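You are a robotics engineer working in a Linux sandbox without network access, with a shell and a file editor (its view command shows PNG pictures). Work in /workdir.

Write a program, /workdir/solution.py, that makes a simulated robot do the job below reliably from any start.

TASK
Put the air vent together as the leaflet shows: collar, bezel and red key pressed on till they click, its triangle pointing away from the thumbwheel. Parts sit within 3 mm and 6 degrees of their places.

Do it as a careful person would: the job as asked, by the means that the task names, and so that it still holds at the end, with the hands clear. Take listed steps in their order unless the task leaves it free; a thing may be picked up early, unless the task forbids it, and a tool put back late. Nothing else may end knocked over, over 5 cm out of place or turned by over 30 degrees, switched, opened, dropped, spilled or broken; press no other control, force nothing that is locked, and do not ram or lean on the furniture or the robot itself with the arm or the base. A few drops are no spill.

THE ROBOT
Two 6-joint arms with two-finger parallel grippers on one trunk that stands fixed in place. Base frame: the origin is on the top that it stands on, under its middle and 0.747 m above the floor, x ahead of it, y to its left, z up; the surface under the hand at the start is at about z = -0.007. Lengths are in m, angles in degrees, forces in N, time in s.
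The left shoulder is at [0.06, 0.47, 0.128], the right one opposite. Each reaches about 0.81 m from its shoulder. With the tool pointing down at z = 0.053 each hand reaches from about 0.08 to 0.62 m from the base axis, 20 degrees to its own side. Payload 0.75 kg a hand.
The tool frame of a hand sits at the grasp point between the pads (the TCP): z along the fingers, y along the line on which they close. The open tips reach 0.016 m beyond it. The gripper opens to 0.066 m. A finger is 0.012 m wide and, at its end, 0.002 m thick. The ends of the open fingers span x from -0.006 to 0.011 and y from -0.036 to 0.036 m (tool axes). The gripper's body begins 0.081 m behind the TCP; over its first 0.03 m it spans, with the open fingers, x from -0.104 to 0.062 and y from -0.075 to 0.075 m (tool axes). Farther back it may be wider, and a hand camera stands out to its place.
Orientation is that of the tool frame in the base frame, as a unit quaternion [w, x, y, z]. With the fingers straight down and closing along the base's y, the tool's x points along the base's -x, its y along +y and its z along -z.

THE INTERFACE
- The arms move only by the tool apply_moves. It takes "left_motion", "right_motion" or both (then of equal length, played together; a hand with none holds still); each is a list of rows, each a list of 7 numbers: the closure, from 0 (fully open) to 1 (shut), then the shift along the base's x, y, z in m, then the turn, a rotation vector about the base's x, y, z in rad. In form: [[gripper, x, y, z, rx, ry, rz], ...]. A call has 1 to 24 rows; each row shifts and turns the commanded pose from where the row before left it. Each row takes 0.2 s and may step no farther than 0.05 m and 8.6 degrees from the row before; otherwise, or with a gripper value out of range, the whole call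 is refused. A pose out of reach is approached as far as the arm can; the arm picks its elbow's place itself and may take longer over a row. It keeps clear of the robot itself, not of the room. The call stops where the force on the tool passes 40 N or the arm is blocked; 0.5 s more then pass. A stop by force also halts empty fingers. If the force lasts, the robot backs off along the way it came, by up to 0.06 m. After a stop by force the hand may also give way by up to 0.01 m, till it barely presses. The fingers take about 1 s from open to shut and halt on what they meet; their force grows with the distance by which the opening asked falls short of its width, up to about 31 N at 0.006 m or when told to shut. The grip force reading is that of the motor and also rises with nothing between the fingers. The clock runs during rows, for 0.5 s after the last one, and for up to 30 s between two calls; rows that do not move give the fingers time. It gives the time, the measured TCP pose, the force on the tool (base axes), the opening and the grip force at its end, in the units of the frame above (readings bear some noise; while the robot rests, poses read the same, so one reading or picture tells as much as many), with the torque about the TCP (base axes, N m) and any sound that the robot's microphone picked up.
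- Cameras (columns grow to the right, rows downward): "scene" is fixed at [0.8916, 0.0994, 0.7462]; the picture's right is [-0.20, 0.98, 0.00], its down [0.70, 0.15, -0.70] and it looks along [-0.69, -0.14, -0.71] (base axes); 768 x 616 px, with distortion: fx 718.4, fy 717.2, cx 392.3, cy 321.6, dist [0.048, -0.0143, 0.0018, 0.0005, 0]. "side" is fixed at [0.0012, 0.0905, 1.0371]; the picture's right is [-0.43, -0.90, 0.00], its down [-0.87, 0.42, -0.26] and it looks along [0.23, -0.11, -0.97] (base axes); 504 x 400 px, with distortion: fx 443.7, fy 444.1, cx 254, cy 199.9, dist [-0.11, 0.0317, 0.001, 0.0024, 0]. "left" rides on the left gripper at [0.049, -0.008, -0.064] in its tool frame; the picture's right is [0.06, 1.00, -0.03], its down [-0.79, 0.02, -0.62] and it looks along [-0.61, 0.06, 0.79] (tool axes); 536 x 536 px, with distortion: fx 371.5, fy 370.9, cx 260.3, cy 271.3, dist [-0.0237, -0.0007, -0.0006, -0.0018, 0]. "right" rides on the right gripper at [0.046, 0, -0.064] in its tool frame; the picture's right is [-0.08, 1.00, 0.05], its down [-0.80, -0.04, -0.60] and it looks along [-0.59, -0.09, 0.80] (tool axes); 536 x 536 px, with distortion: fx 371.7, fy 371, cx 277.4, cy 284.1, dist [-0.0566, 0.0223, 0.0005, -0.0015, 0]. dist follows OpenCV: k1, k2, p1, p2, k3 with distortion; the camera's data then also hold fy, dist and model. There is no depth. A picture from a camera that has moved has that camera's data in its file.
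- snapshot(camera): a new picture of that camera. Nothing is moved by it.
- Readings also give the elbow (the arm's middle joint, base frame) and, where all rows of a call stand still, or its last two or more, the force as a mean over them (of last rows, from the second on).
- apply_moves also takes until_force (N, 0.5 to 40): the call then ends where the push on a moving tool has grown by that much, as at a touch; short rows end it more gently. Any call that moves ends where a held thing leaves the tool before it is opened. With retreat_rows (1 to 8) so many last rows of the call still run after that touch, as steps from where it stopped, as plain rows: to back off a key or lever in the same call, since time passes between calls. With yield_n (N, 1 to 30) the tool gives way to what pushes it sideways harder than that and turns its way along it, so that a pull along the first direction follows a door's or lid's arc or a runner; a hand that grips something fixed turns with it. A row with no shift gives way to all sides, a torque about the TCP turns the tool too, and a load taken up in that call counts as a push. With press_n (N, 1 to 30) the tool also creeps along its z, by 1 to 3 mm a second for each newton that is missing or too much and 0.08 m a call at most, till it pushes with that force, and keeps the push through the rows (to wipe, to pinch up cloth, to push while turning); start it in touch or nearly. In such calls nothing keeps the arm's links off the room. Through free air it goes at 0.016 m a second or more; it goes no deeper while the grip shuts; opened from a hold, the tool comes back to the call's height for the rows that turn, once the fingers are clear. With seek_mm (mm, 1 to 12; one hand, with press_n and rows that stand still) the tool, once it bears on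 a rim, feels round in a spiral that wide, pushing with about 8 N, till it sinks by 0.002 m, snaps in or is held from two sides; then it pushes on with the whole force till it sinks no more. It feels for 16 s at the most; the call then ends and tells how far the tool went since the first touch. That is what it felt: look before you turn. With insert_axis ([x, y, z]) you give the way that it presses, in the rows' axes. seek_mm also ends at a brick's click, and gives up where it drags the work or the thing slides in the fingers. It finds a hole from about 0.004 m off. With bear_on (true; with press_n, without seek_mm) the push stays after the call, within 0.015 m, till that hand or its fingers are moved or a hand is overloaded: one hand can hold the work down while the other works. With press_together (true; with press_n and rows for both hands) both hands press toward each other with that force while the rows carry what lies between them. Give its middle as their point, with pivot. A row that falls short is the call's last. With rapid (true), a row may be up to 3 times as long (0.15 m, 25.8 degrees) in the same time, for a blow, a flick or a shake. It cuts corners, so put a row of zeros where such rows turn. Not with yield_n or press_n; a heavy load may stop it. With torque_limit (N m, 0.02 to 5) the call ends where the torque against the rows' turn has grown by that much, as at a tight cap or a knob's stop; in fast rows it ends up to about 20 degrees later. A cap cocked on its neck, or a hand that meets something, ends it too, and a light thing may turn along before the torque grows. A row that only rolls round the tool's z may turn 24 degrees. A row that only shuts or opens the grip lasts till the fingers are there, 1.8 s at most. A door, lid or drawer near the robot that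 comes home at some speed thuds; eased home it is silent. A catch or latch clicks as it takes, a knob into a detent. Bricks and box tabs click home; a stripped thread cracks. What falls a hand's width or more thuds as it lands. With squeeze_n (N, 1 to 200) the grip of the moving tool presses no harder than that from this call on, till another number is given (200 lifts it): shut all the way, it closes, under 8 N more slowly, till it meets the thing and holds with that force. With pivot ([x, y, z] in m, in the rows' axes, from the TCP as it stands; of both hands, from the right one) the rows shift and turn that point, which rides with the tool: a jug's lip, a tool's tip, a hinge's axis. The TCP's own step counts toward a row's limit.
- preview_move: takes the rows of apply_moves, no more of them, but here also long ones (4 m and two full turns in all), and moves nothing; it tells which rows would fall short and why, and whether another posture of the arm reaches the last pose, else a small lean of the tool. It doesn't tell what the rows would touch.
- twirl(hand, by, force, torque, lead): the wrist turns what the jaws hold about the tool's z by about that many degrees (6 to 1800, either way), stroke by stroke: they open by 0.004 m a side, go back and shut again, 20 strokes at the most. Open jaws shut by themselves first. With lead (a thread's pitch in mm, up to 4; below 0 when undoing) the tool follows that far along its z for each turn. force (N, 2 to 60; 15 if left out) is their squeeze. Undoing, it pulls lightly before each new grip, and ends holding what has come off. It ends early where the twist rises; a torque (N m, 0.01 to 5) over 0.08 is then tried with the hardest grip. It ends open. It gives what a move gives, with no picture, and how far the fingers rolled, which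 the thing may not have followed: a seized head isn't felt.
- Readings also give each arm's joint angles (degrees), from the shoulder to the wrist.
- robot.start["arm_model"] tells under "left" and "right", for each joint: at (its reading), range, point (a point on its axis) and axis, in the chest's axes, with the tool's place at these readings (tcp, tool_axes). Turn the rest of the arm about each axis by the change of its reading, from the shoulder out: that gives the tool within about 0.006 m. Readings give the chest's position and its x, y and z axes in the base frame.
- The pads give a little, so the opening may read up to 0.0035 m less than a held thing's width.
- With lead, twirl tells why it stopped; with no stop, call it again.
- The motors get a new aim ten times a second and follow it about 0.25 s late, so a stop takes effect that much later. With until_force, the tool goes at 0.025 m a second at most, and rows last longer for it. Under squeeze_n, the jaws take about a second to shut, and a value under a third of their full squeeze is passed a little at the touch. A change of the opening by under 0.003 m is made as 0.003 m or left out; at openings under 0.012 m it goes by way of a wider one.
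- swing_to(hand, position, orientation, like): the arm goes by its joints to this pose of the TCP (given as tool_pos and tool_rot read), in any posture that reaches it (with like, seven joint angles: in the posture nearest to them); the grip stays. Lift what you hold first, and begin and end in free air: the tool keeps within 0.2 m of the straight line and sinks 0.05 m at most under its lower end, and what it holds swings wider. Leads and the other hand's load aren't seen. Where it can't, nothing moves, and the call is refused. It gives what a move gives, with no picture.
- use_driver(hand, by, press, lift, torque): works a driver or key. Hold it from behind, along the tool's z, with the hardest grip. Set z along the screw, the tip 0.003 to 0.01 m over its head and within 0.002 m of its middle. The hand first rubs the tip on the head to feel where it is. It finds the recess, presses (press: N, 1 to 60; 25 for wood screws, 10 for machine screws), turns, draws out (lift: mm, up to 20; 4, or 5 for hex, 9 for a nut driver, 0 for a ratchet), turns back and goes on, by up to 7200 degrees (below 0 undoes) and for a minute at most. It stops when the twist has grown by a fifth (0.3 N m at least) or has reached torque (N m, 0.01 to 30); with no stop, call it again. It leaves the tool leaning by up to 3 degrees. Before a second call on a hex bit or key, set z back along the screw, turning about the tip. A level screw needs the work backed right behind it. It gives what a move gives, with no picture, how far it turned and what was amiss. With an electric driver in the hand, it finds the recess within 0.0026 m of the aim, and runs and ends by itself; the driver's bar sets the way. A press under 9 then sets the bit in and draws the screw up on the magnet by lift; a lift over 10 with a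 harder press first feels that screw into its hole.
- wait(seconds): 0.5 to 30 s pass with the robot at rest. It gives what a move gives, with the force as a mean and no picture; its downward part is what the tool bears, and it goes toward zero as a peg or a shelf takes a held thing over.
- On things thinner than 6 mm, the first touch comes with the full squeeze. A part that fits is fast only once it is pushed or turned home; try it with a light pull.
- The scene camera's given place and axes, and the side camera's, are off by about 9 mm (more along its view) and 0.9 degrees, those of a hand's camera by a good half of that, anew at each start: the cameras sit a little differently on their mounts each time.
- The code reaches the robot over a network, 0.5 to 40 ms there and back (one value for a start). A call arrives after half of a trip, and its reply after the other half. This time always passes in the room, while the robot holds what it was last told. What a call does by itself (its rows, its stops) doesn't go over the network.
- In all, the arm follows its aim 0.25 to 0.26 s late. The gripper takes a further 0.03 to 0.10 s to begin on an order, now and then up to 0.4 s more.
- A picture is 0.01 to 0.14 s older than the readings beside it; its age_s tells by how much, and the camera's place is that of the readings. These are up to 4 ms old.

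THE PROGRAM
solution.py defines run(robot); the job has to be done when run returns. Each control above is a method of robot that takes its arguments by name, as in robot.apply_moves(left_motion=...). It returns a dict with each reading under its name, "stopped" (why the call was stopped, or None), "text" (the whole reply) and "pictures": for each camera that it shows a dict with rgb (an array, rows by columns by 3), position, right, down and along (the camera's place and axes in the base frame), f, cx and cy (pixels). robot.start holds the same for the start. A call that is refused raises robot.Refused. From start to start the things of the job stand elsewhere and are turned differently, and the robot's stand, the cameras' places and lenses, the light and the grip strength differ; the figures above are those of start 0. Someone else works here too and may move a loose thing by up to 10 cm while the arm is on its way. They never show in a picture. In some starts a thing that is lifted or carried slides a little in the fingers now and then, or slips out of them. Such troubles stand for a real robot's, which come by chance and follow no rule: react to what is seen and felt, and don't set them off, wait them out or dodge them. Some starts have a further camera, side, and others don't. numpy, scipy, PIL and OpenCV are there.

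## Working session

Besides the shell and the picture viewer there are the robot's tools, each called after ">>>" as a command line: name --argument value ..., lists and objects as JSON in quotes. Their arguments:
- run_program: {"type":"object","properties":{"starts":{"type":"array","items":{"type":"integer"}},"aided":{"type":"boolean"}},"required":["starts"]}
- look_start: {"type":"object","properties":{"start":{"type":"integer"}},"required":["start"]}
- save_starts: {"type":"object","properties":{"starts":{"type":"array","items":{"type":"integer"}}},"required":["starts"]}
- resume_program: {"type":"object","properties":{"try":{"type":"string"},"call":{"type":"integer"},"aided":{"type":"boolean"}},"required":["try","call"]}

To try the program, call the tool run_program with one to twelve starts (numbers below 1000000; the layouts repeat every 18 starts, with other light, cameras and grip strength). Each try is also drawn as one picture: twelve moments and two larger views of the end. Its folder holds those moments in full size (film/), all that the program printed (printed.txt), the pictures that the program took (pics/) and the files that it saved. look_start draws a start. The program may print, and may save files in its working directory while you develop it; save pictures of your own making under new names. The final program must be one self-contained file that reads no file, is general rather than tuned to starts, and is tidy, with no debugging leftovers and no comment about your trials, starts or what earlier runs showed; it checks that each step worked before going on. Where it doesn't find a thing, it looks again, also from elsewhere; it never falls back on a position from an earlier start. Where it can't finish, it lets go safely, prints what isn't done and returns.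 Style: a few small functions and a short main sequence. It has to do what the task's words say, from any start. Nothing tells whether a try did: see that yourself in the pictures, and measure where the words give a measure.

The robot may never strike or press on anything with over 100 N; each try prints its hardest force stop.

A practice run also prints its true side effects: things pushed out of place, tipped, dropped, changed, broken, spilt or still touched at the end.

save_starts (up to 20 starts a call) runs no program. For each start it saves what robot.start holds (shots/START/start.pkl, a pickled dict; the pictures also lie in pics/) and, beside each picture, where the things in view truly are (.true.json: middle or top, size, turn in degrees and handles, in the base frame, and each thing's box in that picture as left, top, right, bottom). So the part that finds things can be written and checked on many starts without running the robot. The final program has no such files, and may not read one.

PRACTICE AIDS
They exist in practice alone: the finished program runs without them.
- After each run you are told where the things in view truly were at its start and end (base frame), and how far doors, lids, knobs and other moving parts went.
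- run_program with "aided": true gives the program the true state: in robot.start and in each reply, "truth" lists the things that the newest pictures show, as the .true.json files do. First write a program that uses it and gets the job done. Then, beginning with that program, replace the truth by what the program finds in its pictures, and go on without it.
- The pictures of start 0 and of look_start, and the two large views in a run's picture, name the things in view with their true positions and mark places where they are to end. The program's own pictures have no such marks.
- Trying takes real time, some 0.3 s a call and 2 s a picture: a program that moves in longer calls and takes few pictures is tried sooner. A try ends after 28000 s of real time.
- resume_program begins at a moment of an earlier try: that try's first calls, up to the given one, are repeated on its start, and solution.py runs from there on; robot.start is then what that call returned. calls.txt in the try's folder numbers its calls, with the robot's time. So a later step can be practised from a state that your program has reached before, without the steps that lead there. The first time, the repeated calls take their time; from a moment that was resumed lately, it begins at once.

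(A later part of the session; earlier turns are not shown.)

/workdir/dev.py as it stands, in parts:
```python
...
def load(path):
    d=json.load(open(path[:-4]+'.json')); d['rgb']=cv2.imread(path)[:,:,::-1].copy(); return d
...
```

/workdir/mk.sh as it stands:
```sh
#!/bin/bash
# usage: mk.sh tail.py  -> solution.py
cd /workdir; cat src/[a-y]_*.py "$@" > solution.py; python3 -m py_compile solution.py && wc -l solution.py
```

>>> run_program --starts '[400,401,402,403,404,405]' --aided false

```text
start 400: the program ran to its end; ended at 1063 s after 970 calls; force stops 0; side effects: none; picture: runs/026_start400/film.png
truly, at the start (base frame, m): short vane middle [0.185, -0.369, 0.01], turned 21.0 degrees; short vane middle [0.174, -0.341, 0.01], turned 21.0 degrees; short vane middle [0.163, -0.313, 0.01], turned -158.0 degrees; short vane middle [0.152, -0.285, 0.01], turned 21.0 degrees; short vane middle [0.142, -0.257, 0.01], turned -160.0 degrees; long slat middle [0.132, 0.228, 0.01], turned -87.0 degrees; tabbed slat middle [0.104, 0.227, 0.013], turned 93.0 degrees; long slat middle [0.16, 0.23, 0.01], turned -87.0 degrees; long slat middle [0.076, 0.225, 0.01], turned 93.0 degrees; thumbwheel middle [0.298, -0.016, 0.006], turned -46.0 degrees; vent collar middle [0.334, 0.241, 0.007], turned -102.0 degrees; vent bezel middle [0.372, -0.292, -0.001], turned 0.0 degrees; hazard key middle [0.06, -0.148, -0.004], turned 133.0 degrees; vent housing middle [0.208, -0.042, 0.014], turned -90.0 degrees; wheel stand middle [0.381, -0.091, 0.005], turned -85.0 degrees; leaflet middle [0.528, 0.043, 0.123], turned -91.0 degrees
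truly, at the end (base frame, m): short vane middle [0.208, 0.022, 0.025], turned 179.0 degrees; short vane middle [0.209, -0.003, 0.025], turned 180.0 degrees; short vane middle [0.208, -0.027, 0.025], turned 179.0 degrees; short vane middle [0.208, -0.051, 0.025], turned -1.0 degrees; short vane middle [0.208, -0.075, 0.025], turned 179.0 degrees; long slat middle [0.183, -0.027, 0.054], turned -91.0 degrees; tabbed slat middle [0.199, -0.027, 0.057], turned 89.0 degrees; long slat middle [0.233, -0.027, 0.054], turned -91.0 degrees; long slat middle [0.216, -0.027, 0.054], turned 89.0 degrees; thumbwheel middle [0.194, -0.111, 0.057], turned 89.0 degrees; vent collar middle [0.208, -0.043, 0.044], turned -91.0 degrees; vent bezel middle [0.208, -0.043, 0.065], turned -90.0 degrees; hazard key middle [0.228, -0.111, 0.075], turned -90.0 degrees; vane stand middle [0.165, -0.313, 0.003], turned -158.0 degrees; cleaner bottle middle [0.507, -0.52, 0.083], turned -64.0 degrees; slat stand middle [0.118, 0.225, 0.003], turned 94.0 degrees
the thumbwheel is not where it was; looking again
the thumbwheel does not sit right; looking again

start 401: the program ran to its end; ended at 994 s after 1196 calls; force stops 0; side effects: none; picture: runs/026_start401/film.png
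truly, at the start (base frame, m): short vane middle [0.159, -0.212, 0.012], turned 165.0 degrees; short vane middle [0.15, -0.243, 0.012], turned 165.0 degrees; short vane middle [0.142, -0.274, 0.012], turned 165.0 degrees; short vane middle [0.134, -0.304, 0.012], turned 165.0 degrees; short vane middle [0.125, -0.335, 0.012], turned 165.0 degrees; long slat middle [0.134, 0.224, 0.012], turned 92.0 degrees; tabbed slat middle [0.163, 0.225, 0.015], turned -88.0 degrees; long slat middle [0.104, 0.223, 0.012], turned 92.0 degrees; long slat middle [0.193, 0.225, 0.012], turned -88.0 degrees; thumbwheel middle [0.137, -0.075, 0.008], turned 92.0 degrees; vent collar middle [0.401, 0.222, 0.009], turned -89.0 degrees; vent bezel middle [0.371, -0.31, 0.0], turned -81.0 degrees; hazard key middle [0.151, 0.064, -0.003], turned -91.0 degrees; wheel stand middle [0.397, -0.052, 0.005], turned -144.0 degrees; vent housing middle [0.252, -0.039, 0.017], turned -94.0 degrees; leaflet middle [0.574, -0.093, 0.124], turned -91.0 degrees
truly, at the end (base frame, m): long slat middle [0.226, -0.021, 0.059], turned 86.0 degrees; tabbed slat middle [0.244, -0.022, 0.062], turned -94.0 degrees; long slat middle [0.261, -0.024, 0.059], turned 86.0 degrees; long slat middle [0.279, -0.025, 0.059], turned -94.0 degrees; thumbwheel middle [0.232, -0.11, 0.062], turned 86.0 degrees; vent collar middle [0.252, -0.039, 0.048], turned -94.0 degrees; vent bezel middle [0.252, -0.039, 0.07], turned -94.0 degrees; hazard key middle [0.268, -0.113, 0.081], turned -93.0 degrees; vane stand middle [0.142, -0.275, 0.005], turned -14.0 degrees; slat stand middle [0.149, 0.224, 0.005], turned -89.0 degrees; vent housing middle [0.252, -0.039, 0.017], turned -94.0 degrees; detailing brush middle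 [0.582, 0.402, 0.0], turned -36.0 degrees; cleaner bottle middle [0.614, -0.54, 0.088], turned -94.0 degrees; wheel stand middle [0.397, -0.052, 0.005], turned -144.0 degrees

start 402: the program ran to its end; ended at 942 s after 877 calls; force stops 0; side effects: none; picture: runs/026_start402/film.png
truly, at the start (base frame, m): short vane middle [0.315, 0.244, 0.011], turned 178.0 degrees; short vane middle [0.313, 0.212, 0.011], turned 178.0 degrees; short vane middle [0.312, 0.181, 0.011], turned 178.0 degrees; short vane middle [0.311, 0.149, 0.011], turned 178.0 degrees; short vane middle [0.31, 0.117, 0.011], turned 178.0 degrees; long slat middle [0.278, -0.373, 0.011], turned -95.0 degrees; tabbed slat middle [0.189, -0.365, 0.014], turned 85.0 degrees; long slat middle [0.248, -0.37, 0.011], turned 85.0 degrees; long slat middle [0.219, -0.368, 0.011], turned -95.0 degrees; thumbwheel middle [0.444, -0.048, 0.007], turned -70.0 degrees; vent collar middle [0.456, 0.175, 0.008], turned -78.0 degrees; vent bezel middle [0.404, -0.296, 0.0], turned -106.0 degrees; hazard key middle [0.082, 0.121, -0.003], turned -32.0 degrees; vent housing middle [0.3, -0.069, 0.016], turned -92.0 degrees; wheel stand middle [0.419, -0.11, 0.004], turned -104.0 degrees; vane stand middle [0.312, 0.181, 0.004], turned -2.0 degrees
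truly, at the end (base frame, m): short vane middle [0.303, -0.001, 0.027], turned 177.0 degrees; short vane middle [0.301, -0.027, 0.027], turned 177.0 degrees; short vane middle [0.3, -0.052, 0.027], turned 178.0 degrees; short vane middle [0.299, -0.078, 0.027], turned 177.0 degrees; short vane middle [0.298, -0.104, 0.027], turned -3.0 degrees; long slat middle [0.273, -0.051, 0.058], turned -93.0 degrees; tabbed slat middle [0.291, -0.052, 0.061], turned -93.0 degrees; long slat middle [0.309, -0.053, 0.058], turned -93.0 degrees; long slat middle [0.327, -0.054, 0.058], turned 87.0 degrees; thumbwheel middle [0.282, -0.141, 0.061], turned -92.0 degrees; vent collar middle [0.299, -0.069, 0.047], turned -93.0 degrees; vent bezel middle [0.299, -0.069, 0.069], turned -93.0 degrees; hazard key middle [0.318, -0.142, 0.08], turned -93.0 degrees; slat stand middle [0.234, -0.367, 0.004], turned -95.0 degrees; vane stand middle [0.312, 0.18, 0.004], turned -2.0 degrees; vent housing middle [0.299, -0.069, 0.016], turned -93.0 degrees

start 403: the program ran to its end; ended at 1053 s after 1052 calls; force stops 0; side effects: none; picture: runs/026_start403/film.png
truly, at the start (base frame, m): short vane middle [0.252, -0.205, 0.015], turned -167.0 degrees; short vane middle [0.259, -0.235, 0.015], turned -167.0 degrees; short vane middle [0.266, -0.266, 0.015], turned -167.0 degrees; short vane middle [0.273, -0.297, 0.015], turned -167.0 degrees; short vane middle [0.281, -0.327, 0.015], turned -167.0 degrees; long slat middle [0.08, 0.291, 0.015], turned 152.0 degrees; tabbed slat middle [0.052, 0.239, 0.018], turned 152.0 degrees; long slat middle [0.038, 0.213, 0.015], turned 152.0 degrees; long slat middle [0.066, 0.265, 0.015], turned 152.0 degrees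; thumbwheel middle [0.153, 0.07, 0.01], turned -124.0 degrees; vent collar middle [0.339, 0.235, 0.011], turned -66.0 degrees; vent bezel middle [0.552, -0.217, 0.003], turned 4.0 degrees; hazard key middle [0.091, 0.025, 0.0], turned -72.0 degrees; wheel stand middle [0.417, 0.033, 0.007], turned -55.0 degrees; vent housing middle [0.241, 0.033, 0.019], turned -79.0 degrees; leaflet middle [0.571, 0.103, 0.126], turned -79.0 degrees
truly, at the end (base frame, m): short vane middle [0.249, -0.001, 0.031], turned -169.0 degrees; short vane middle [0.244, 0.024, 0.031], turned -169.0 degrees; short vane middle [0.238, 0.049, 0.031], turned 11.0 degrees; short vane middle [0.233, 0.074, 0.031], turned 11.0 degrees; short vane middle [0.228, 0.099, 0.031], turned 11.0 degrees; long slat middle [0.212, 0.043, 0.061], turned 101.0 degrees; tabbed slat middle [0.23, 0.047, 0.064], turned -79.0 degrees; long slat middle [0.264, 0.054, 0.061], turned -79.0 degrees; long slat middle [0.247, 0.05, 0.061], turned 101.0 degrees; thumbwheel middle [0.242, -0.041, 0.064], turned -79.0 degrees; vent collar middle [0.241, 0.033, 0.05], turned -79.0 degrees; vent bezel middle [0.241, 0.033, 0.072], turned -79.0 degrees; hazard key middle [0.276, -0.034, 0.083], turned -78.0 degrees; vane stand middle [0.266, -0.267, 0.007], turned 13.0 degrees; slat stand middle [0.06, 0.254, 0.007], turned -28.0 degrees; detailing brush middle [0.452, 0.567, 0.004], turned -86.0 degrees

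start 404: the program ran to its end; ended at 1044 s after 930 calls; force stops 0; side effects: none; picture: runs/026_start404/film.png
truly, at the start (base frame, m): short vane middle [0.218, 0.329, 0.014], turned -159.0 degrees; short vane middle [0.23, 0.298, 0.014], turned -159.0 degrees; short vane middle [0.242, 0.267, 0.014], turned 22.0 degrees; short vane middle [0.254, 0.237, 0.014], turned -159.0 degrees; short vane middle [0.266, 0.206, 0.014], turned -159.0 degrees; long slat middle [0.193, -0.274, 0.014], turned 90.0 degrees; tabbed slat middle [0.162, -0.274, 0.017], turned 90.0 degrees; long slat middle [0.255, -0.274, 0.014], turned 90.0 degrees; long slat middle [0.224, -0.274, 0.014], turned 90.0 degrees; thumbwheel middle [0.137, -0.149, 0.009], turned 84.0 degrees; vent collar middle [0.375, 0.276, 0.01], turned -85.0 degrees; vent bezel middle [0.422, -0.418, 0.001], turned 160.0 degrees; hazard key middle [0.39, 0.037, -0.002], turned -12.0 degrees; vent housing middle [0.25, -0.019, 0.019], turned -83.0 degrees; vane stand middle [0.242, 0.267, 0.006], turned 21.0 degrees; wheel stand middle [0.42, -0.053, 0.006], turned -103.0 degrees
truly, at the end (base frame, m): short vane middle [0.241, 0.052, 0.03], turned -173.0 degrees; short vane middle [0.245, 0.025, 0.03], turned -173.0 degrees; short vane middle [0.248, -0.001, 0.03], turned 7.0 degrees; short vane middle [0.252, -0.027, 0.03], turned -173.0 degrees; short vane middle [0.255, -0.054, 0.03], turned -173.0 degrees; long slat middle [0.257, -0.001, 0.063], turned -83.0 degrees; tabbed slat middle [0.238, -0.003, 0.066], turned 97.0 degrees; long slat middle [0.275, 0.002, 0.063], turned 97.0 degrees; long slat middle [0.22, -0.004, 0.063], turned 97.0 degrees; thumbwheel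 middle [0.245, -0.096, 0.066], turned 97.0 degrees; vent collar middle [0.25, -0.019, 0.051], turned -83.0 degrees; vent bezel middle [0.25, -0.019, 0.074], turned -83.0 degrees; hazard key middle [0.282, -0.091, 0.086], turned -83.0 degrees; slat stand middle [0.207, -0.275, 0.006], turned -90.0 degrees; vane stand middle [0.242, 0.269, 0.006], turned 20.0 degrees; vent housing middle [0.25, -0.019, 0.019], turned -83.0 degrees

start 405: the program ran to its end; ended at 959 s after 915 calls; force stops 0; side effects: none; picture: runs/026_start405/film.png
truly, at the start (base frame, m): short vane middle [0.076, 0.285, 0.017], turned -171.0 degrees; short vane middle [0.081, 0.253, 0.017], turned -171.0 degrees; short vane middle [0.085, 0.222, 0.017], turned -171.0 degrees; short vane middle [0.09, 0.19, 0.017], turned -171.0 degrees; short vane middle [0.095, 0.158, 0.017], turned -171.0 degrees; long slat middle [0.078, -0.262, 0.017], turned 100.0 degrees; tabbed slat middle [0.107, -0.257, 0.02], turned 100.0 degrees; long slat middle [0.167, -0.246, 0.017], turned 100.0 degrees; long slat middle [0.137, -0.251, 0.017], turned 100.0 degrees; thumbwheel middle [0.324, 0.013, 0.012], turned 154.0 degrees; vent collar middle [0.232, 0.225, 0.013], turned -78.0 degrees; vent bezel middle [0.346, -0.27, 0.005], turned -97.0 degrees; hazard key middle [0.318, 0.129, 0.002], turned 151.0 degrees; vent housing middle [0.195, -0.024, 0.022], turned -82.0 degrees; wheel stand middle [0.391, -0.09, 0.011], turned -113.0 degrees; leaflet middle [0.521, 0.025, 0.128], turned -82.0 degrees
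truly, at the end (base frame, m): short vane middle [0.201, -0.057, 0.033], turned -171.0 degrees; short vane middle [0.197, -0.031, 0.033], turned 9.0 degrees; short vane middle [0.193, -0.006, 0.033], turned 9.0 degrees; short vane middle [0.189, 0.02, 0.033], turned 9.0 degrees; short vane middle [0.186, 0.045, 0.033], turned 9.0 degrees; long slat middle [0.22, -0.003, 0.064], turned -81.0 degrees; tabbed slat middle [0.185, -0.008, 0.067], turned 98.0 degrees; long slat middle [0.202, -0.005, 0.064], turned 99.0 degrees; long slat middle [0.166, -0.011, 0.064], turned 98.0 degrees; thumbwheel middle [0.193, -0.098, 0.067], turned 98.0 degrees; vent collar middle [0.196, -0.023, 0.053], turned -82.0 degrees; vent bezel middle [0.196, -0.023, 0.075], turned -82.0 degrees; hazard key middle [0.228, -0.092, 0.088], turned -81.0 degrees; slat stand middle [0.122, -0.253, 0.009], turned -80.0 degrees; detailing brush middle [0.453, 0.428, 0.007], turned -58.0 degrees; vane stand middle [0.085, 0.222, 0.009], turned 10.0 degrees
```

View /workdir/runs/026_start400/film.png

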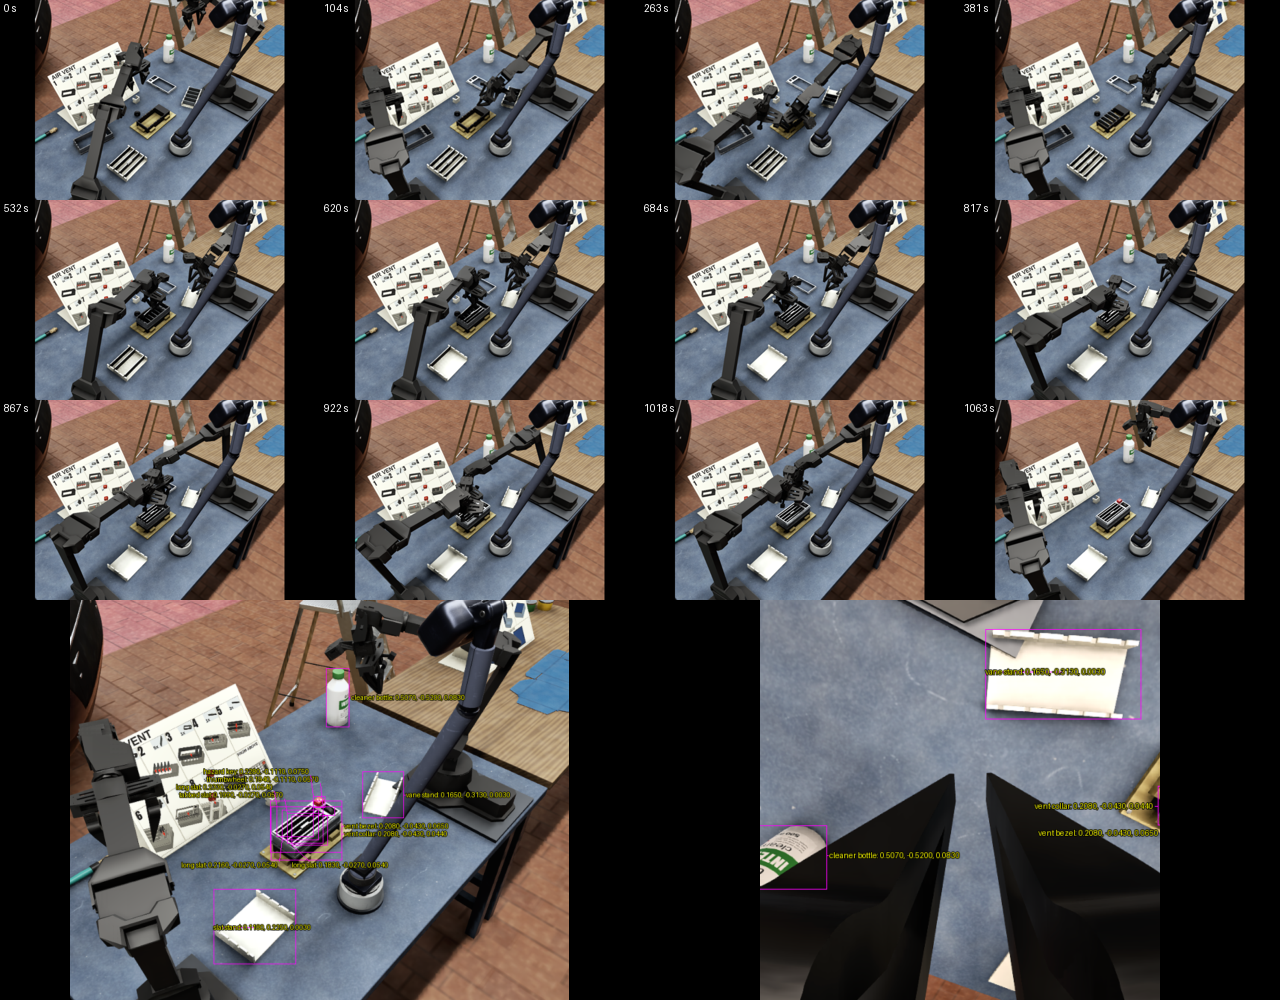

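```bash
cd /workdir && ls runs/026_start400 runs/026_start400/film; ls runs/026_start400/pics | tail -8; cat ev.py; du -sh runs; df -h . | tail -1
```

```text
runs/026_start400:
calls.txt
film
film.png
pics
printed.txt
solution.py

runs/026_start400/film:
00_0s.png
01_104s.png
02_263s.png
03_381s.png
04_532s.png
05_620s.png
06_684s.png
07_817s.png
08_867s.png
09_922s.png
10_1018s.png
11_1063s.png
969_scene.json
969_scene.png
985_left.json
985_left.png
986_right.json
986_right.png
987_scene.json
987_scene.png
from sf import *
for d in sorted(glob.glob(f'runs/{sys.argv[1]}*')):
    r=os.path.basename(d); D=dbg(r); out={}
    for n in sorted(D['truth']):
        now=collections.defaultdict(list)
        for t in D['truth'][n]: now[t['name']].append(t['tilt'])
            if len(v)>=len(out.get(k,(0,[]))[1]): out[k]=(n,v)
    print(r,' '.join('%s@%d:%s'%(k.split()[-1][:5],n,','.join('%g'%x for x in v)) for k,(n,v) in out.items() if any(w in k for w in('vane','slat','wheel','collar','bezel','key')) and 'stand' not in k))
7.0G	runs
/dev/vda        252G  9.4G   72G  12% /
```

```bash
cd /workdir && cat runs/026_start400/pics/985_left.json | head -c 800; echo; tail -5 runs/026_start400/calls.txt | cut -c1-250; cat runs/026_start400/printed.txt | head
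```

```text
{"position": [0.2198, 0.3841, 0.3603], "right": [0.4512, 0.8919, -0.0325], "down": [0.8309, -0.4066, 0.3796], "along": [0.3255, -0.1983, -0.9246], "f": 362.6, "cx": 271.0, "cy": 267.6, "fy": 362.0, "dist": [-0.0483, 0.0077, -0.0001, -0.0005, 0], "model": "radial", "age_s": 0.04}
966 1055.5 s apply_moves
967 1056.2 s apply_moves
968 1057.0 s apply_moves
969 1057.7 s apply_moves
970 1063.1 s apply_moves
the thumbwheel is not where it was; looking again
the thumbwheel does not sit right; looking again
```

```bash
cd /workdir && cat src/c_vision.py src/d_kin.py src/e_fingers.py
```

```text
# ---------------------------------------------------------------- fitting shapes to pictures

TO_FEATURES = np.array([[0.5, 0.7], [0.5, -0.7]], np.float32)  # log (red, blue) to brightness and warmth


class View:
    """A picture freed of distortion, with its camera's pose and a mask of the pixels that can be used."""

    def __init__(self, picture):
        self.focal = np.array([picture["f"], picture.get("fy", picture["f"])])
        self.centre = np.array([picture["cx"], picture["cy"]])
        K = np.array([[self.focal[0], 0, self.centre[0]], [0, self.focal[1], self.centre[1]], [0, 0, 1]])
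        lens, rgb = np.array(picture.get("dist", np.zeros(5)), float), np.ascontiguousarray(picture["rgb"], np.uint8)
        self.rgb = cv2.undistort(rgb, K, lens)
        filled = cv2.undistort(np.full(rgb.shape[:2], 255, np.uint8), K, lens) // 255
        self.mask = cv2.erode(filled, np.ones((7, 7)), borderValue=0)
        self.pose = pose(1000 * np.array(picture["position"]))
        axes = np.column_stack([picture[k] for k in ("right", "down", "along")])
        self.pose[:3, :3] = Rotation.from_matrix(axes).as_matrix()
        self.red_blue = cv2.GaussianBlur(np.float32(self.rgb[..., ::2]), (0, 0), 0.7)
        self.step = 2 if self.pose[2, 3] < 500 else 1
        self._slopes, self._maps = None, {}

    def project(self, points):
        """Pixels of points given in the camera's frame."""
        return points[..., :2] / np.maximum(points[..., 2:], 1) * self.focal + self.centre

    def on_level(self, pixel, height):
        ray = self.pose[:3, :3] @ np.r_[(pixel - self.centre) / self.focal, 1]
        return self.pose[:3, 3] + ray * (height - self.pose[2, 3]) / min(ray[2], -1e-3)

    def usable(self, pixels):
        return read(self.mask, pixels[None], cv2.INTER_NEAREST)[0] > 0

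    def edge_map(self, way, hue):
        """From 0 to 1, where an edge faces in one of 16 directions with one of 4 kinds of contrast."""
        if self._slopes is None:
            features = np.log(self.red_blue + 15) @ TO_FEATURES
            features = cv2.GaussianBlur(features, (0, 0), 0.5 * self.step)[::self.step, ::self.step]
            mask = self.mask[::self.step, ::self.step, None]
            self._slopes = [cv2.Sobel(features, -1, 1 - k, k) / 8 * mask for k in (0, 1)]
        if (way, hue) not in self._maps:
            gx, gy = (s @ np.float32([np.cos(hue * np.pi / 4), np.sin(hue * np.pi / 4)]) for s in self._slopes)
            c, s = np.float32([np.cos(way * np.pi / 8), np.sin(way * np.pi / 8)])
            strength = np.clip((c * gx + s * gy - 1.5 * np.abs(c * gy - s * gx) - 0.01) / 0.06, 0, 1)
            self._maps[way, hue] = (cv2.dilate(strength, np.ones((3, 3))) + strength) / 2
        return self._maps[way, hue]


def read(image, pixels, how=cv2.INTER_LINEAR):
    return cv2.remap(image, np.float32(pixels[..., 0]), np.float32(pixels[..., 1]), how)


def outline(view, shape, T, others=None, most=900, whole=False):
    """The shape's edge points that should show when it stands at T, with normals, contrasts and weights."""
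    to_camera = inv(view.pose) @ T
    points, along, weights = shape.edges()
    pixels = view.project(apply(to_camera, points))
    keep = np.random.default_rng(0).permutation(np.flatnonzero(view.usable(pixels) | whole))[:2 * most]
    points, pixels, weights = points[keep], pixels[keep], weights[keep]
    run = view.project(apply(to_camera, points + along[keep])) - pixels
    normals = unit(run)[:, ::-1] * [1, -1]
    scene = shape + others.at(inv(T)) if others else shape
    eye, depth = inv(to_camera)[:3, 3], apply(to_camera, points)[:, 2:]
    aside = np.c_[normals / view.focal * depth, 0 * depth] @ to_camera[:3, :3] * 1.2
    contrast = sum(side * scene.cast(eye, points + side * aside - eye, T[2, :3])[1] for side in (1, -1)) @ TO_FEATURES
    keep = (scene.cast(eye, points - eye, T[2, :3], 0.1)[0] > 1) & (norm(contrast, axis=1) > 0.25)
    keep &= norm(run, axis=1) * depth[:, 0] / view.focal[0] > 0.35
    return points[keep], normals[keep], unit(contrast[keep]), weights[keep]


def motion(view, T, points):
    """Pixels of a shape's points, and how they move with a shift and a turn of the shape: points by 2 by 6."""
    arms = points @ T[:3, :3].T
    p = apply(inv(view.pose), arms + T[:3, 3])
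    by_shift = (np.eye(2, 3) - (p[:, :2] / p[:, 2:])[..., None] * [0, 0, 1]) * (view.focal / p[:, 2:])[..., None]
    by_shift = by_shift @ view.pose[:3, :3].T
    return view.project(p), np.concatenate([by_shift, np.cross(arms[:, None], by_shift)], axis=2)


def nearest_edges(view, pixels, normals, contrasts, width):
    """For each expected edge, the offset along its normal of the likeliest real one, and its clearness (0 to 1)."""
    offsets = np.arange(-int(2 * width) - 3, int(2 * width) + 4)
    line, side = pixels[:, None] + offsets[:, None] * normals[:, None], normals[:, None, ::-1] * [1.5, -1.5]
    profile = sum(read(view.red_blue, line + k * side) for k in (-1, 0, 1)) / 3
    slope = np.gradient(profile, axis=1) / (profile.mean(1, keepdims=True) + 15)
    slope = (slope @ TO_FEATURES * contrasts[:, None]).sum(2)
    left, mid, right = slope[:, :-2], slope[:, 1:-1], slope[:, 2:]
    peaks = (mid >= left) & (mid > right) & (mid > 0.012) & (read(view.mask, line[:, 1:-1], cv2.INTER_NEAREST) > 0)
    clear = peaks * mid / (np.abs(mid) + 0.03)
    where = offsets[1:-1] + np.clip((right - left) / (4 * mid - 2 * left - 2 * right + 1e-9), -.5, .5)
    best = np.arange(len(pixels)), (clear * np.exp(-0.5 * (where / width) ** 2)).argmax(1)
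    return where[best], clear[best]


def shift_scores(view, pixels, normals, contrasts, reach):
    """How well the edges match for each shift of up to reach (columns, rows) cells of the edge maps."""
    hues = np.round(np.arctan2(contrasts[:, 1], contrasts[:, 0]) * 4 / np.pi).astype(int) % 8
    ways = (np.round(np.arctan2(normals[:, 1], normals[:, 0]) * 8 / np.pi).astype(int) + 8 * (hues // 4)) % 16
    total = np.zeros((2 * reach[1] + 1, 2 * reach[0] + 1), np.float32)
    corners = (np.round(pixels / view.step).astype(int) - reach).tolist()
    for (x, y), way, hue in zip(corners, ways.tolist(), (hues % 4).tolist()):
        patch = view.edge_map(way, hue)[max(y, 0):max(y + len(total), 0), max(x, 0):max(x + len(total[0]), 0)]
        top, left = max(-y, 0), max(-x, 0)
        total[top:top + patch.shape[0], left:left + patch.shape[1]] += patch
    return total / max(len(pixels), 1)


def doubt(shift, turn, axes=np.eye(4), lever=(0, 0, 0)):
    """The covariance of a pose from its likely errors along and about these axes (mm, degrees)."""
    root = np.kron(np.eye(2), axes[:3, :3]) * np.r_[np.ones(3) * shift, np.radians(np.ones(3) * turn)]
    root[:3] += np.cross(root[3:].T, lever).T
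    return root @ root.T


def rough_fits(view, shape, guess, spread, others, count):
    """The poses within the spread at which the shape's edges match best."""
    points, normals, contrasts, _ = outline(view, shape, guess, others, 250)
    if len(points) < 12:
        return []
    pixels, J = motion(view, guess, points)
    root = np.linalg.cholesky(spread)
    _, sizes, modes = np.linalg.svd(((J - J.mean(0)) @ root).reshape(-1, 6) / len(points) ** .5, full_matrices=False)
    cell = max(1.5 * view.step, np.prod(sizes[:3] + 1) ** (1 / 3) / 1.5)
    grid = np.array(list(itertools.product(*[np.arange(-int(3 * s / cell), int(3 * s / cell) + 1) * cell / s
                                             for s in sizes])))
    reach = np.minimum(3 * norm(J.mean(0) @ root, axis=1) / view.step + 1, 70).astype(int)
    tries = []
    for amounts in grid[np.argsort(norm(grid, axis=1))[:min((norm(grid, axis=1) < 3).sum(), 300)]]:
        bent = motion(view, moved(guess, root @ modes.T @ amounts), points)[0]
        bent += pixels.mean(0) - bent.mean(0)
        _, score, _, peak = cv2.minMaxLoc(shift_scores(view, bent, normals, contrasts, reach))
        tries.append((score, bent + (peak - reach) * view.step))
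    poses = []
    for _, wanted in sorted(tries, key=lambda t: -t[0])[:count]:
        T = guess
        for _ in range(3):
            pixels, J = motion(view, T, points)
            J, miss = J.reshape(-1, 6) / 8, (wanted - pixels).ravel() / 8
            T = moved(T, np.linalg.solve(J.T @ J + inv(spread), J.T @ miss + inv(spread) @ gap(T, guess)))
        poses.append(T)
    return poses


Fit = collections.namedtuple("Fit", "pose score count")  # score: the share of the edge points that were found


def polish(views, shape, T, guess, spread, others=None):
    """Draws the shape's edges onto those of the pictures."""
    prior = inv(spread)
    for widths in ((3, 3, 2, 2), (1.5, 1.5, 1.2, 1.2)):
        outlines = [(view, *outline(view, shape, T, others)) for view in views]
        outlines = [o for o in outlines if len(o[1]) > 10]
        if not outlines:
            return Fit(guess, 0.0, 0)
        for width in widths:
            A, b, found, count = prior.copy(), prior @ gap(T, guess), 0, 0
            for view, points, normals, contrasts, weights in outlines:
                pixels, J = motion(view, T, points)
                miss, clear = nearest_edges(view, pixels, normals, contrasts, width)
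                J = (J * normals[..., None]).sum(1)
                weighted = J.T * weights * clear / (1 + (miss / width) ** 2) ** 2 / 3
                A, b, count = A + weighted @ J, b + weighted @ miss, count + weights.sum()
                found += weights @ (np.minimum(2 * clear, 1) * np.exp(-0.5 * (miss / (0.4 + 0.5 * view.step)) ** 2))
            T = moved(T, np.linalg.solve(A, b))
    return Fit(T, found / count, count)


def fit(views, shape, guess, spread, others=None, count=2):
    """Finds a shape near a guess. Others is what else stands in the pictures, in the base frame."""
    starts = [guess] + [T for view in views for T in rough_fits(view, shape, guess, spread, others, count)]
    return max((polish(views, shape, T, guess, spread, others) for T in starts), key=lambda f: f.score * f.count ** 0.5)


def sweep(view, shape, height, yaws, cell=130):
    """Tries a shape all over a picture, standing at this height. Gives the likeliest poses with rough scores."""
    found, reach = [], np.full(2, cell // 2 // view.step + 1)
    for pixel in itertools.product(*(np.arange(cell / 2, n - 20, cell) for n in view.mask.shape[::-1])):
        spot = view.on_level(pixel, height)
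        if not (-100 < spot[0] < 750 and abs(spot[1]) < 650):
            continue
        for yaw in yaws:
            points, normals, contrasts, _ = outline(view, shape, pose(spot, yaw), most=120, whole=True)
            pixels = view.project(apply(inv(view.pose) @ pose(spot, yaw), points))
            _, score, _, peak = cv2.minMaxLoc(shift_scores(view, pixels, normals, contrasts, reach))
            found.append((score, view, pose(view.on_level(pixel + (peak - reach) * view.step, height), yaw)))
    return sorted(found, key=lambda f: -f[0])[:4]

# ---------------------------------------------------------------- an arm's joints

DOWN = pose(pitch=180)


class Chain:
    """The six joints of an arm (rad), after the robot's own arm model."""

    def __init__(self, start, side):
        model = start["arm_model"][side]
        self.used = [i for i, axis in enumerate(model["axis"]) if any(axis)]
        chest = pose(1000 * np.array(start["chest position"]))
        self.axes = unit(np.array(model["axis"])[self.used])
        self.points = apply(chest, 1000 * np.array(model["point"])[self.used])
        self.rest, self.ranges = (np.radians(model[key])[self.used] for key in ("at", "range"))
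        self.tool = chest @ pose(1000 * np.array(model["tcp"]))
        self.tool[:3, :3] = Rotation.from_matrix(np.transpose(model["tool_axes"])).as_matrix()
        T, J, (_, shoulder, elbow, _, wrist, _) = self.forward(np.zeros(6))
        self.lengths = norm(np.diff([shoulder, elbow, wrist, T[:3, 3]], axis=0), axis=1)
        self.crook, self.senses = np.arcsin(unit(elbow - shoulder)[0]), np.sign(J[3:].sum(0))

    def forward(self, joints):
        """The tool's pose, how it moves with each joint, and where the joints are."""
        T, points, axes = np.eye(4), [], []
        turns = Rotation.from_rotvec(self.axes * (joints - self.rest)[:, None]).as_matrix()
        for point, axis, turn in zip(self.points, self.axes, turns):
            points.append(apply(T, point))
            axes.append(T[:3, :3] @ axis)
            T[:3, 3] += T[:3, :3] @ (point - turn @ point)
            T[:3, :3] = T[:3, :3] @ turn
        T, points, axes = T @ self.tool, np.array(points), np.array(axes)
        return T, np.c_[np.cross(axes, T[:3, 3] - points), axes].T, points

    def inverse(self, T):
        """The joints that put the tool at T with the elbow up. Out of reach, the elbow comes out stretched."""
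        upper, fore, hand = self.lengths
        x, y, z = T[:3, 3] - hand * T[:3, 2] - self.points[1]
        waist, slope, span = np.arctan2(y, x), np.arctan2(np.hypot(x, y), z), norm([x, y, z])
        a, b = (np.arccos(min((m * m + span * span - n * n) / (2 * m * span), 1))
                for m, n in ((upper, fore), (fore, upper)))
        wrist = Rotation.from_euler("ZY", [waist, slope + b]).inv() * Rotation.from_matrix(T[:3, :3])
        return np.r_[waist, slope - a - self.crook, a + b + self.crook, wrist.as_euler("ZYZ")] * self.senses

# ---------------------------------------------------------------- the robot's own shape

TIP = pose((3.3, 0, 16))  # between the fingertips, in the tool's frame
GRIPPER = (box((-35, 40), 75, (-111, -81), "black") + box((-104, 62), 25, (-135, -78), "black")
           + box(35, 35, (-220, -111), "black") + box((40, 62), 12, (-78, -56), "black"))
ROBOT = (drum(23, 46, 8, "black").at(pose((0, 0, 22), pitch=90)) + box(28, 36, (45, 100), "black")
         + box((-60, 20), 22, (100, 600), "black")
         + union((box((-142, 162), 102, (-10, 10), "black") + box((-110, 122), 62, (0, 150), "black"))
                 .at(pose((0, y, 0))) for y in (-470, 470)))


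def finger(side, width, back):
    """The corners of a finger's section, this far behind its tip, in the tool's frame."""
    tip = np.array([(x, y, 16) for x in (-1.7, 8.3) for y in (0, 1.5)])
    root = np.array([(x, y, -24) for x in (-16, 16) for y in (3.9, 19.4)])
    return (tip + (root - tip) * back / 40 + [0, width / 2, 0]) * [1, side, 1]


def hide_fingers(view, tool, width):
    for side in (-1, 1):
        corners = apply(inv(view.pose) @ tool, np.r_[finger(side, width, 0), finger(side, width, 80)])
        if corners[:4, 2].min() > 30:
            hull = cv2.convexHull(np.int32(view.project(corners)))
            cv2.fillConvexPoly(view.mask, hull, 0)
            cv2.polylines(view.mask, [hull], True, 0, 7)


def fit_mount(view, mount, width):
    """The camera's pose in the tool's frame, from the outline of the dark fingers."""
    T, prior = view.pose @ inv(mount), inv(doubt(2, 0.1))
    for search in (10, 8, 5, 3, 2, 1.5, 1.5):
        points, normals = [], []
        for side in (-1, 1):
            corners = np.r_[finger(side, width, 0), finger(side, width, 30)]
            pixels = motion(view, T, corners)[0]
            hull = cv2.convexHull(np.float32(pixels), returnPoints=False)[:, 0]
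            for a, b in zip(hull, np.roll(hull, -1)):
                n = int(norm(pixels[b] - pixels[a]) / 2) * (min(a, b) < 4)
                points += list(np.linspace(corners[a], corners[b], n))
                normals += [unit(pixels[b] - pixels[a])[::-1] * [1, -1]] * n
        (pixels, J), normals = motion(view, T, np.array(points)), np.array(normals)
        miss, clear = nearest_edges(view, pixels, normals, np.tile([1.0, 0], (len(points), 1)), search)
        J = (J * normals[..., None]).sum(1)
        weighted = J.T * clear / (1 + (miss / search) ** 2) ** 2 / 3
        T = moved(T, np.linalg.solve(weighted @ J + prior, weighted @ miss + prior @ gap(T, view.pose @ inv(mount))))
    return Fit(inv(T) @ view.pose, np.mean((np.abs(miss) < 1.5) & (clear > 0.3)), len(points))
```

```bash
cd /workdir && cat > endv.py <<'E'
import sys,glob,os,numpy as np,cv2
rows=[]
for d in sorted(glob.glob(f'runs/{sys.argv[1]}*'))[int(sys.argv[2]) if sys.argv[2:] else 0:][:6]:
    ims=[]
    for cam in('left','right'):
        f=max(glob.glob(d+f'/pics/*_{cam}.png'),key=lambda p:int(os.path.basename(p).split('_')[0]))
        im=cv2.imread(f); b,g,r=im.transpose(2,0,1).astype(float)
        m=cv2.GaussianBlur(((r>1.8*g)&(r>1.8*b)&(r>110)).astype(np.float32),(0,0),7)
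        m*=np.exp(-((np.indices(m.shape)-268)**2).sum(0)/2/200**2)
        y,x=np.unravel_index(m.argmax(),m.shape)
        n=(m>0.2)[max(y-80,0):y+80,max(x-80,0):x+80].sum(); h=250 if n>2200 else 150
        c=cv2.getRectSubPix(im,(2*h,2*h),(float(np.clip(x,h,536-h)),float(np.clip(y,h,536-h))))
        c=(255*(c/255.)**0.7).astype(np.uint8)
        ims.append(cv2.resize(c,(380,380),interpolation=cv2.INTER_CUBIC))
    r=np.hstack(ims); cv2.putText(r,d[-3:],(5,20),0,0.7,(0,255,255),2); rows.append(r)
while len(rows)%2: rows.append(rows[0]*0)
cv2.imwrite('v/end.png',np.vstack([np.hstack(rows[i:i+2]) for i in range(0,len(rows),2)]))
E
python3 endv.py 026
```

```text
(no output)
```

View /workdir/v/end.png

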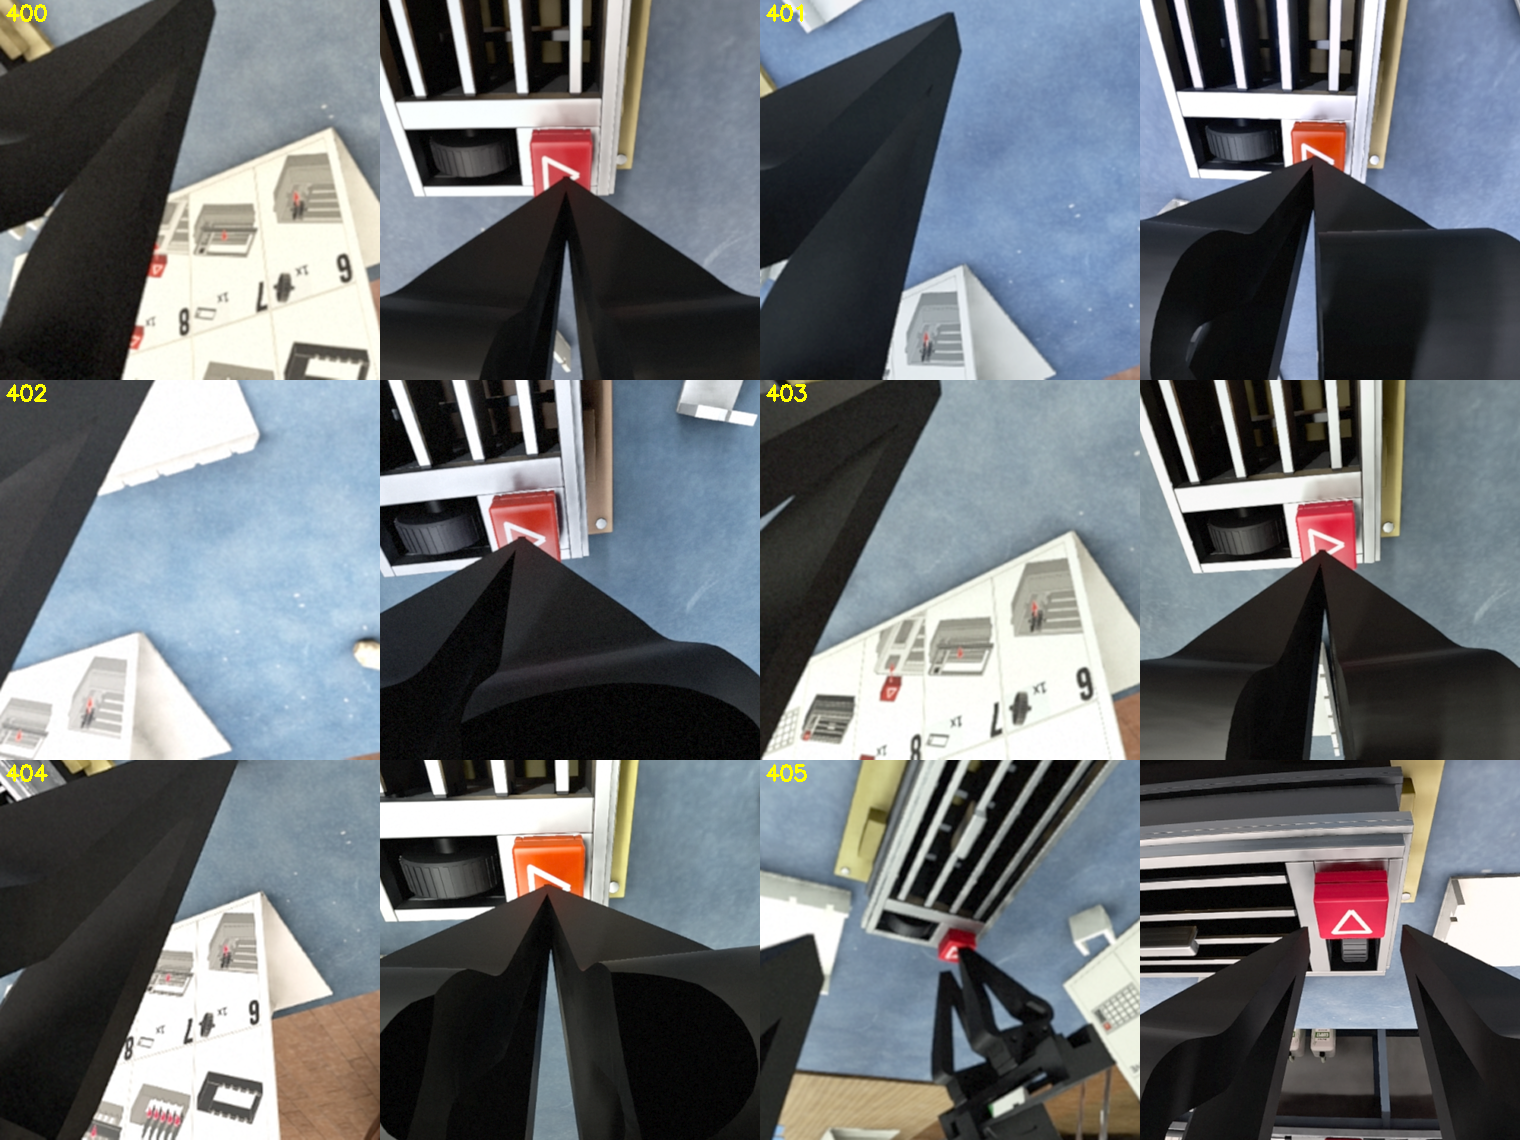

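```bash
cd /workdir && cp solution.py old/solution_026.py && cat > endv.py <<'E'
import sys,glob,os,json,numpy as np,cv2
rows=[]
for d in sorted(glob.glob(f'runs/{sys.argv[1]}*')):
    f=max(glob.glob(d+'/pics/*_scene.png'),key=lambda p:int(os.path.basename(p).split('_')[0]))
    J=json.load(open(f[:-3]+'json')); im=cv2.imread(f); b,g,r=im.transpose(2,0,1).astype(float)
    def px(p):
        p=np.array([J['right'],J['down'],J['along']])@(np.array(p)-J['position']); return p[:2]/p[2]*J['f']+[J['cx'],J['cy']],J['f']/p[2]
    c0,s=px([.27,-.09,.08]); c1,_=px([.25,-.02,.06])
    m=cv2.GaussianBlur(((r>1.5*g)&(r>1.5*b)&(r>110)).astype(np.float32),(0,0),4)
    Y,X=np.indices(m.shape); m*=np.exp(-((X-c0[0])**2+(Y-c0[1])**2)/2/(0.08*s)**2)
    y,x=np.unravel_index(m.argmax(),m.shape); h=int(.14*s)
    c=cv2.getRectSubPix(im,(2*h,2*h),(float(x+c1[0]-c0[0]),float(y+c1[1]-c0[1])))
    r=cv2.resize((255*(c/255.)**0.8).astype(np.uint8),(400,400),interpolation=cv2.INTER_CUBIC)
    cv2.putText(r,d[-3:],(5,20),0,0.7,(0,255,255),2); rows.append(r)
n=4 if len(rows)>6 else 3
while len(rows)%n: rows.append(rows[0]*0)
cv2.imwrite('v/end.png',np.vstack([np.hstack(rows[i:i+n]) for i in range(0,len(rows),n)]))
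E
python3 endv.py 026; ./mk.sh ex/dbg.py ex/full.py
```

```text
1488 solution.py
```

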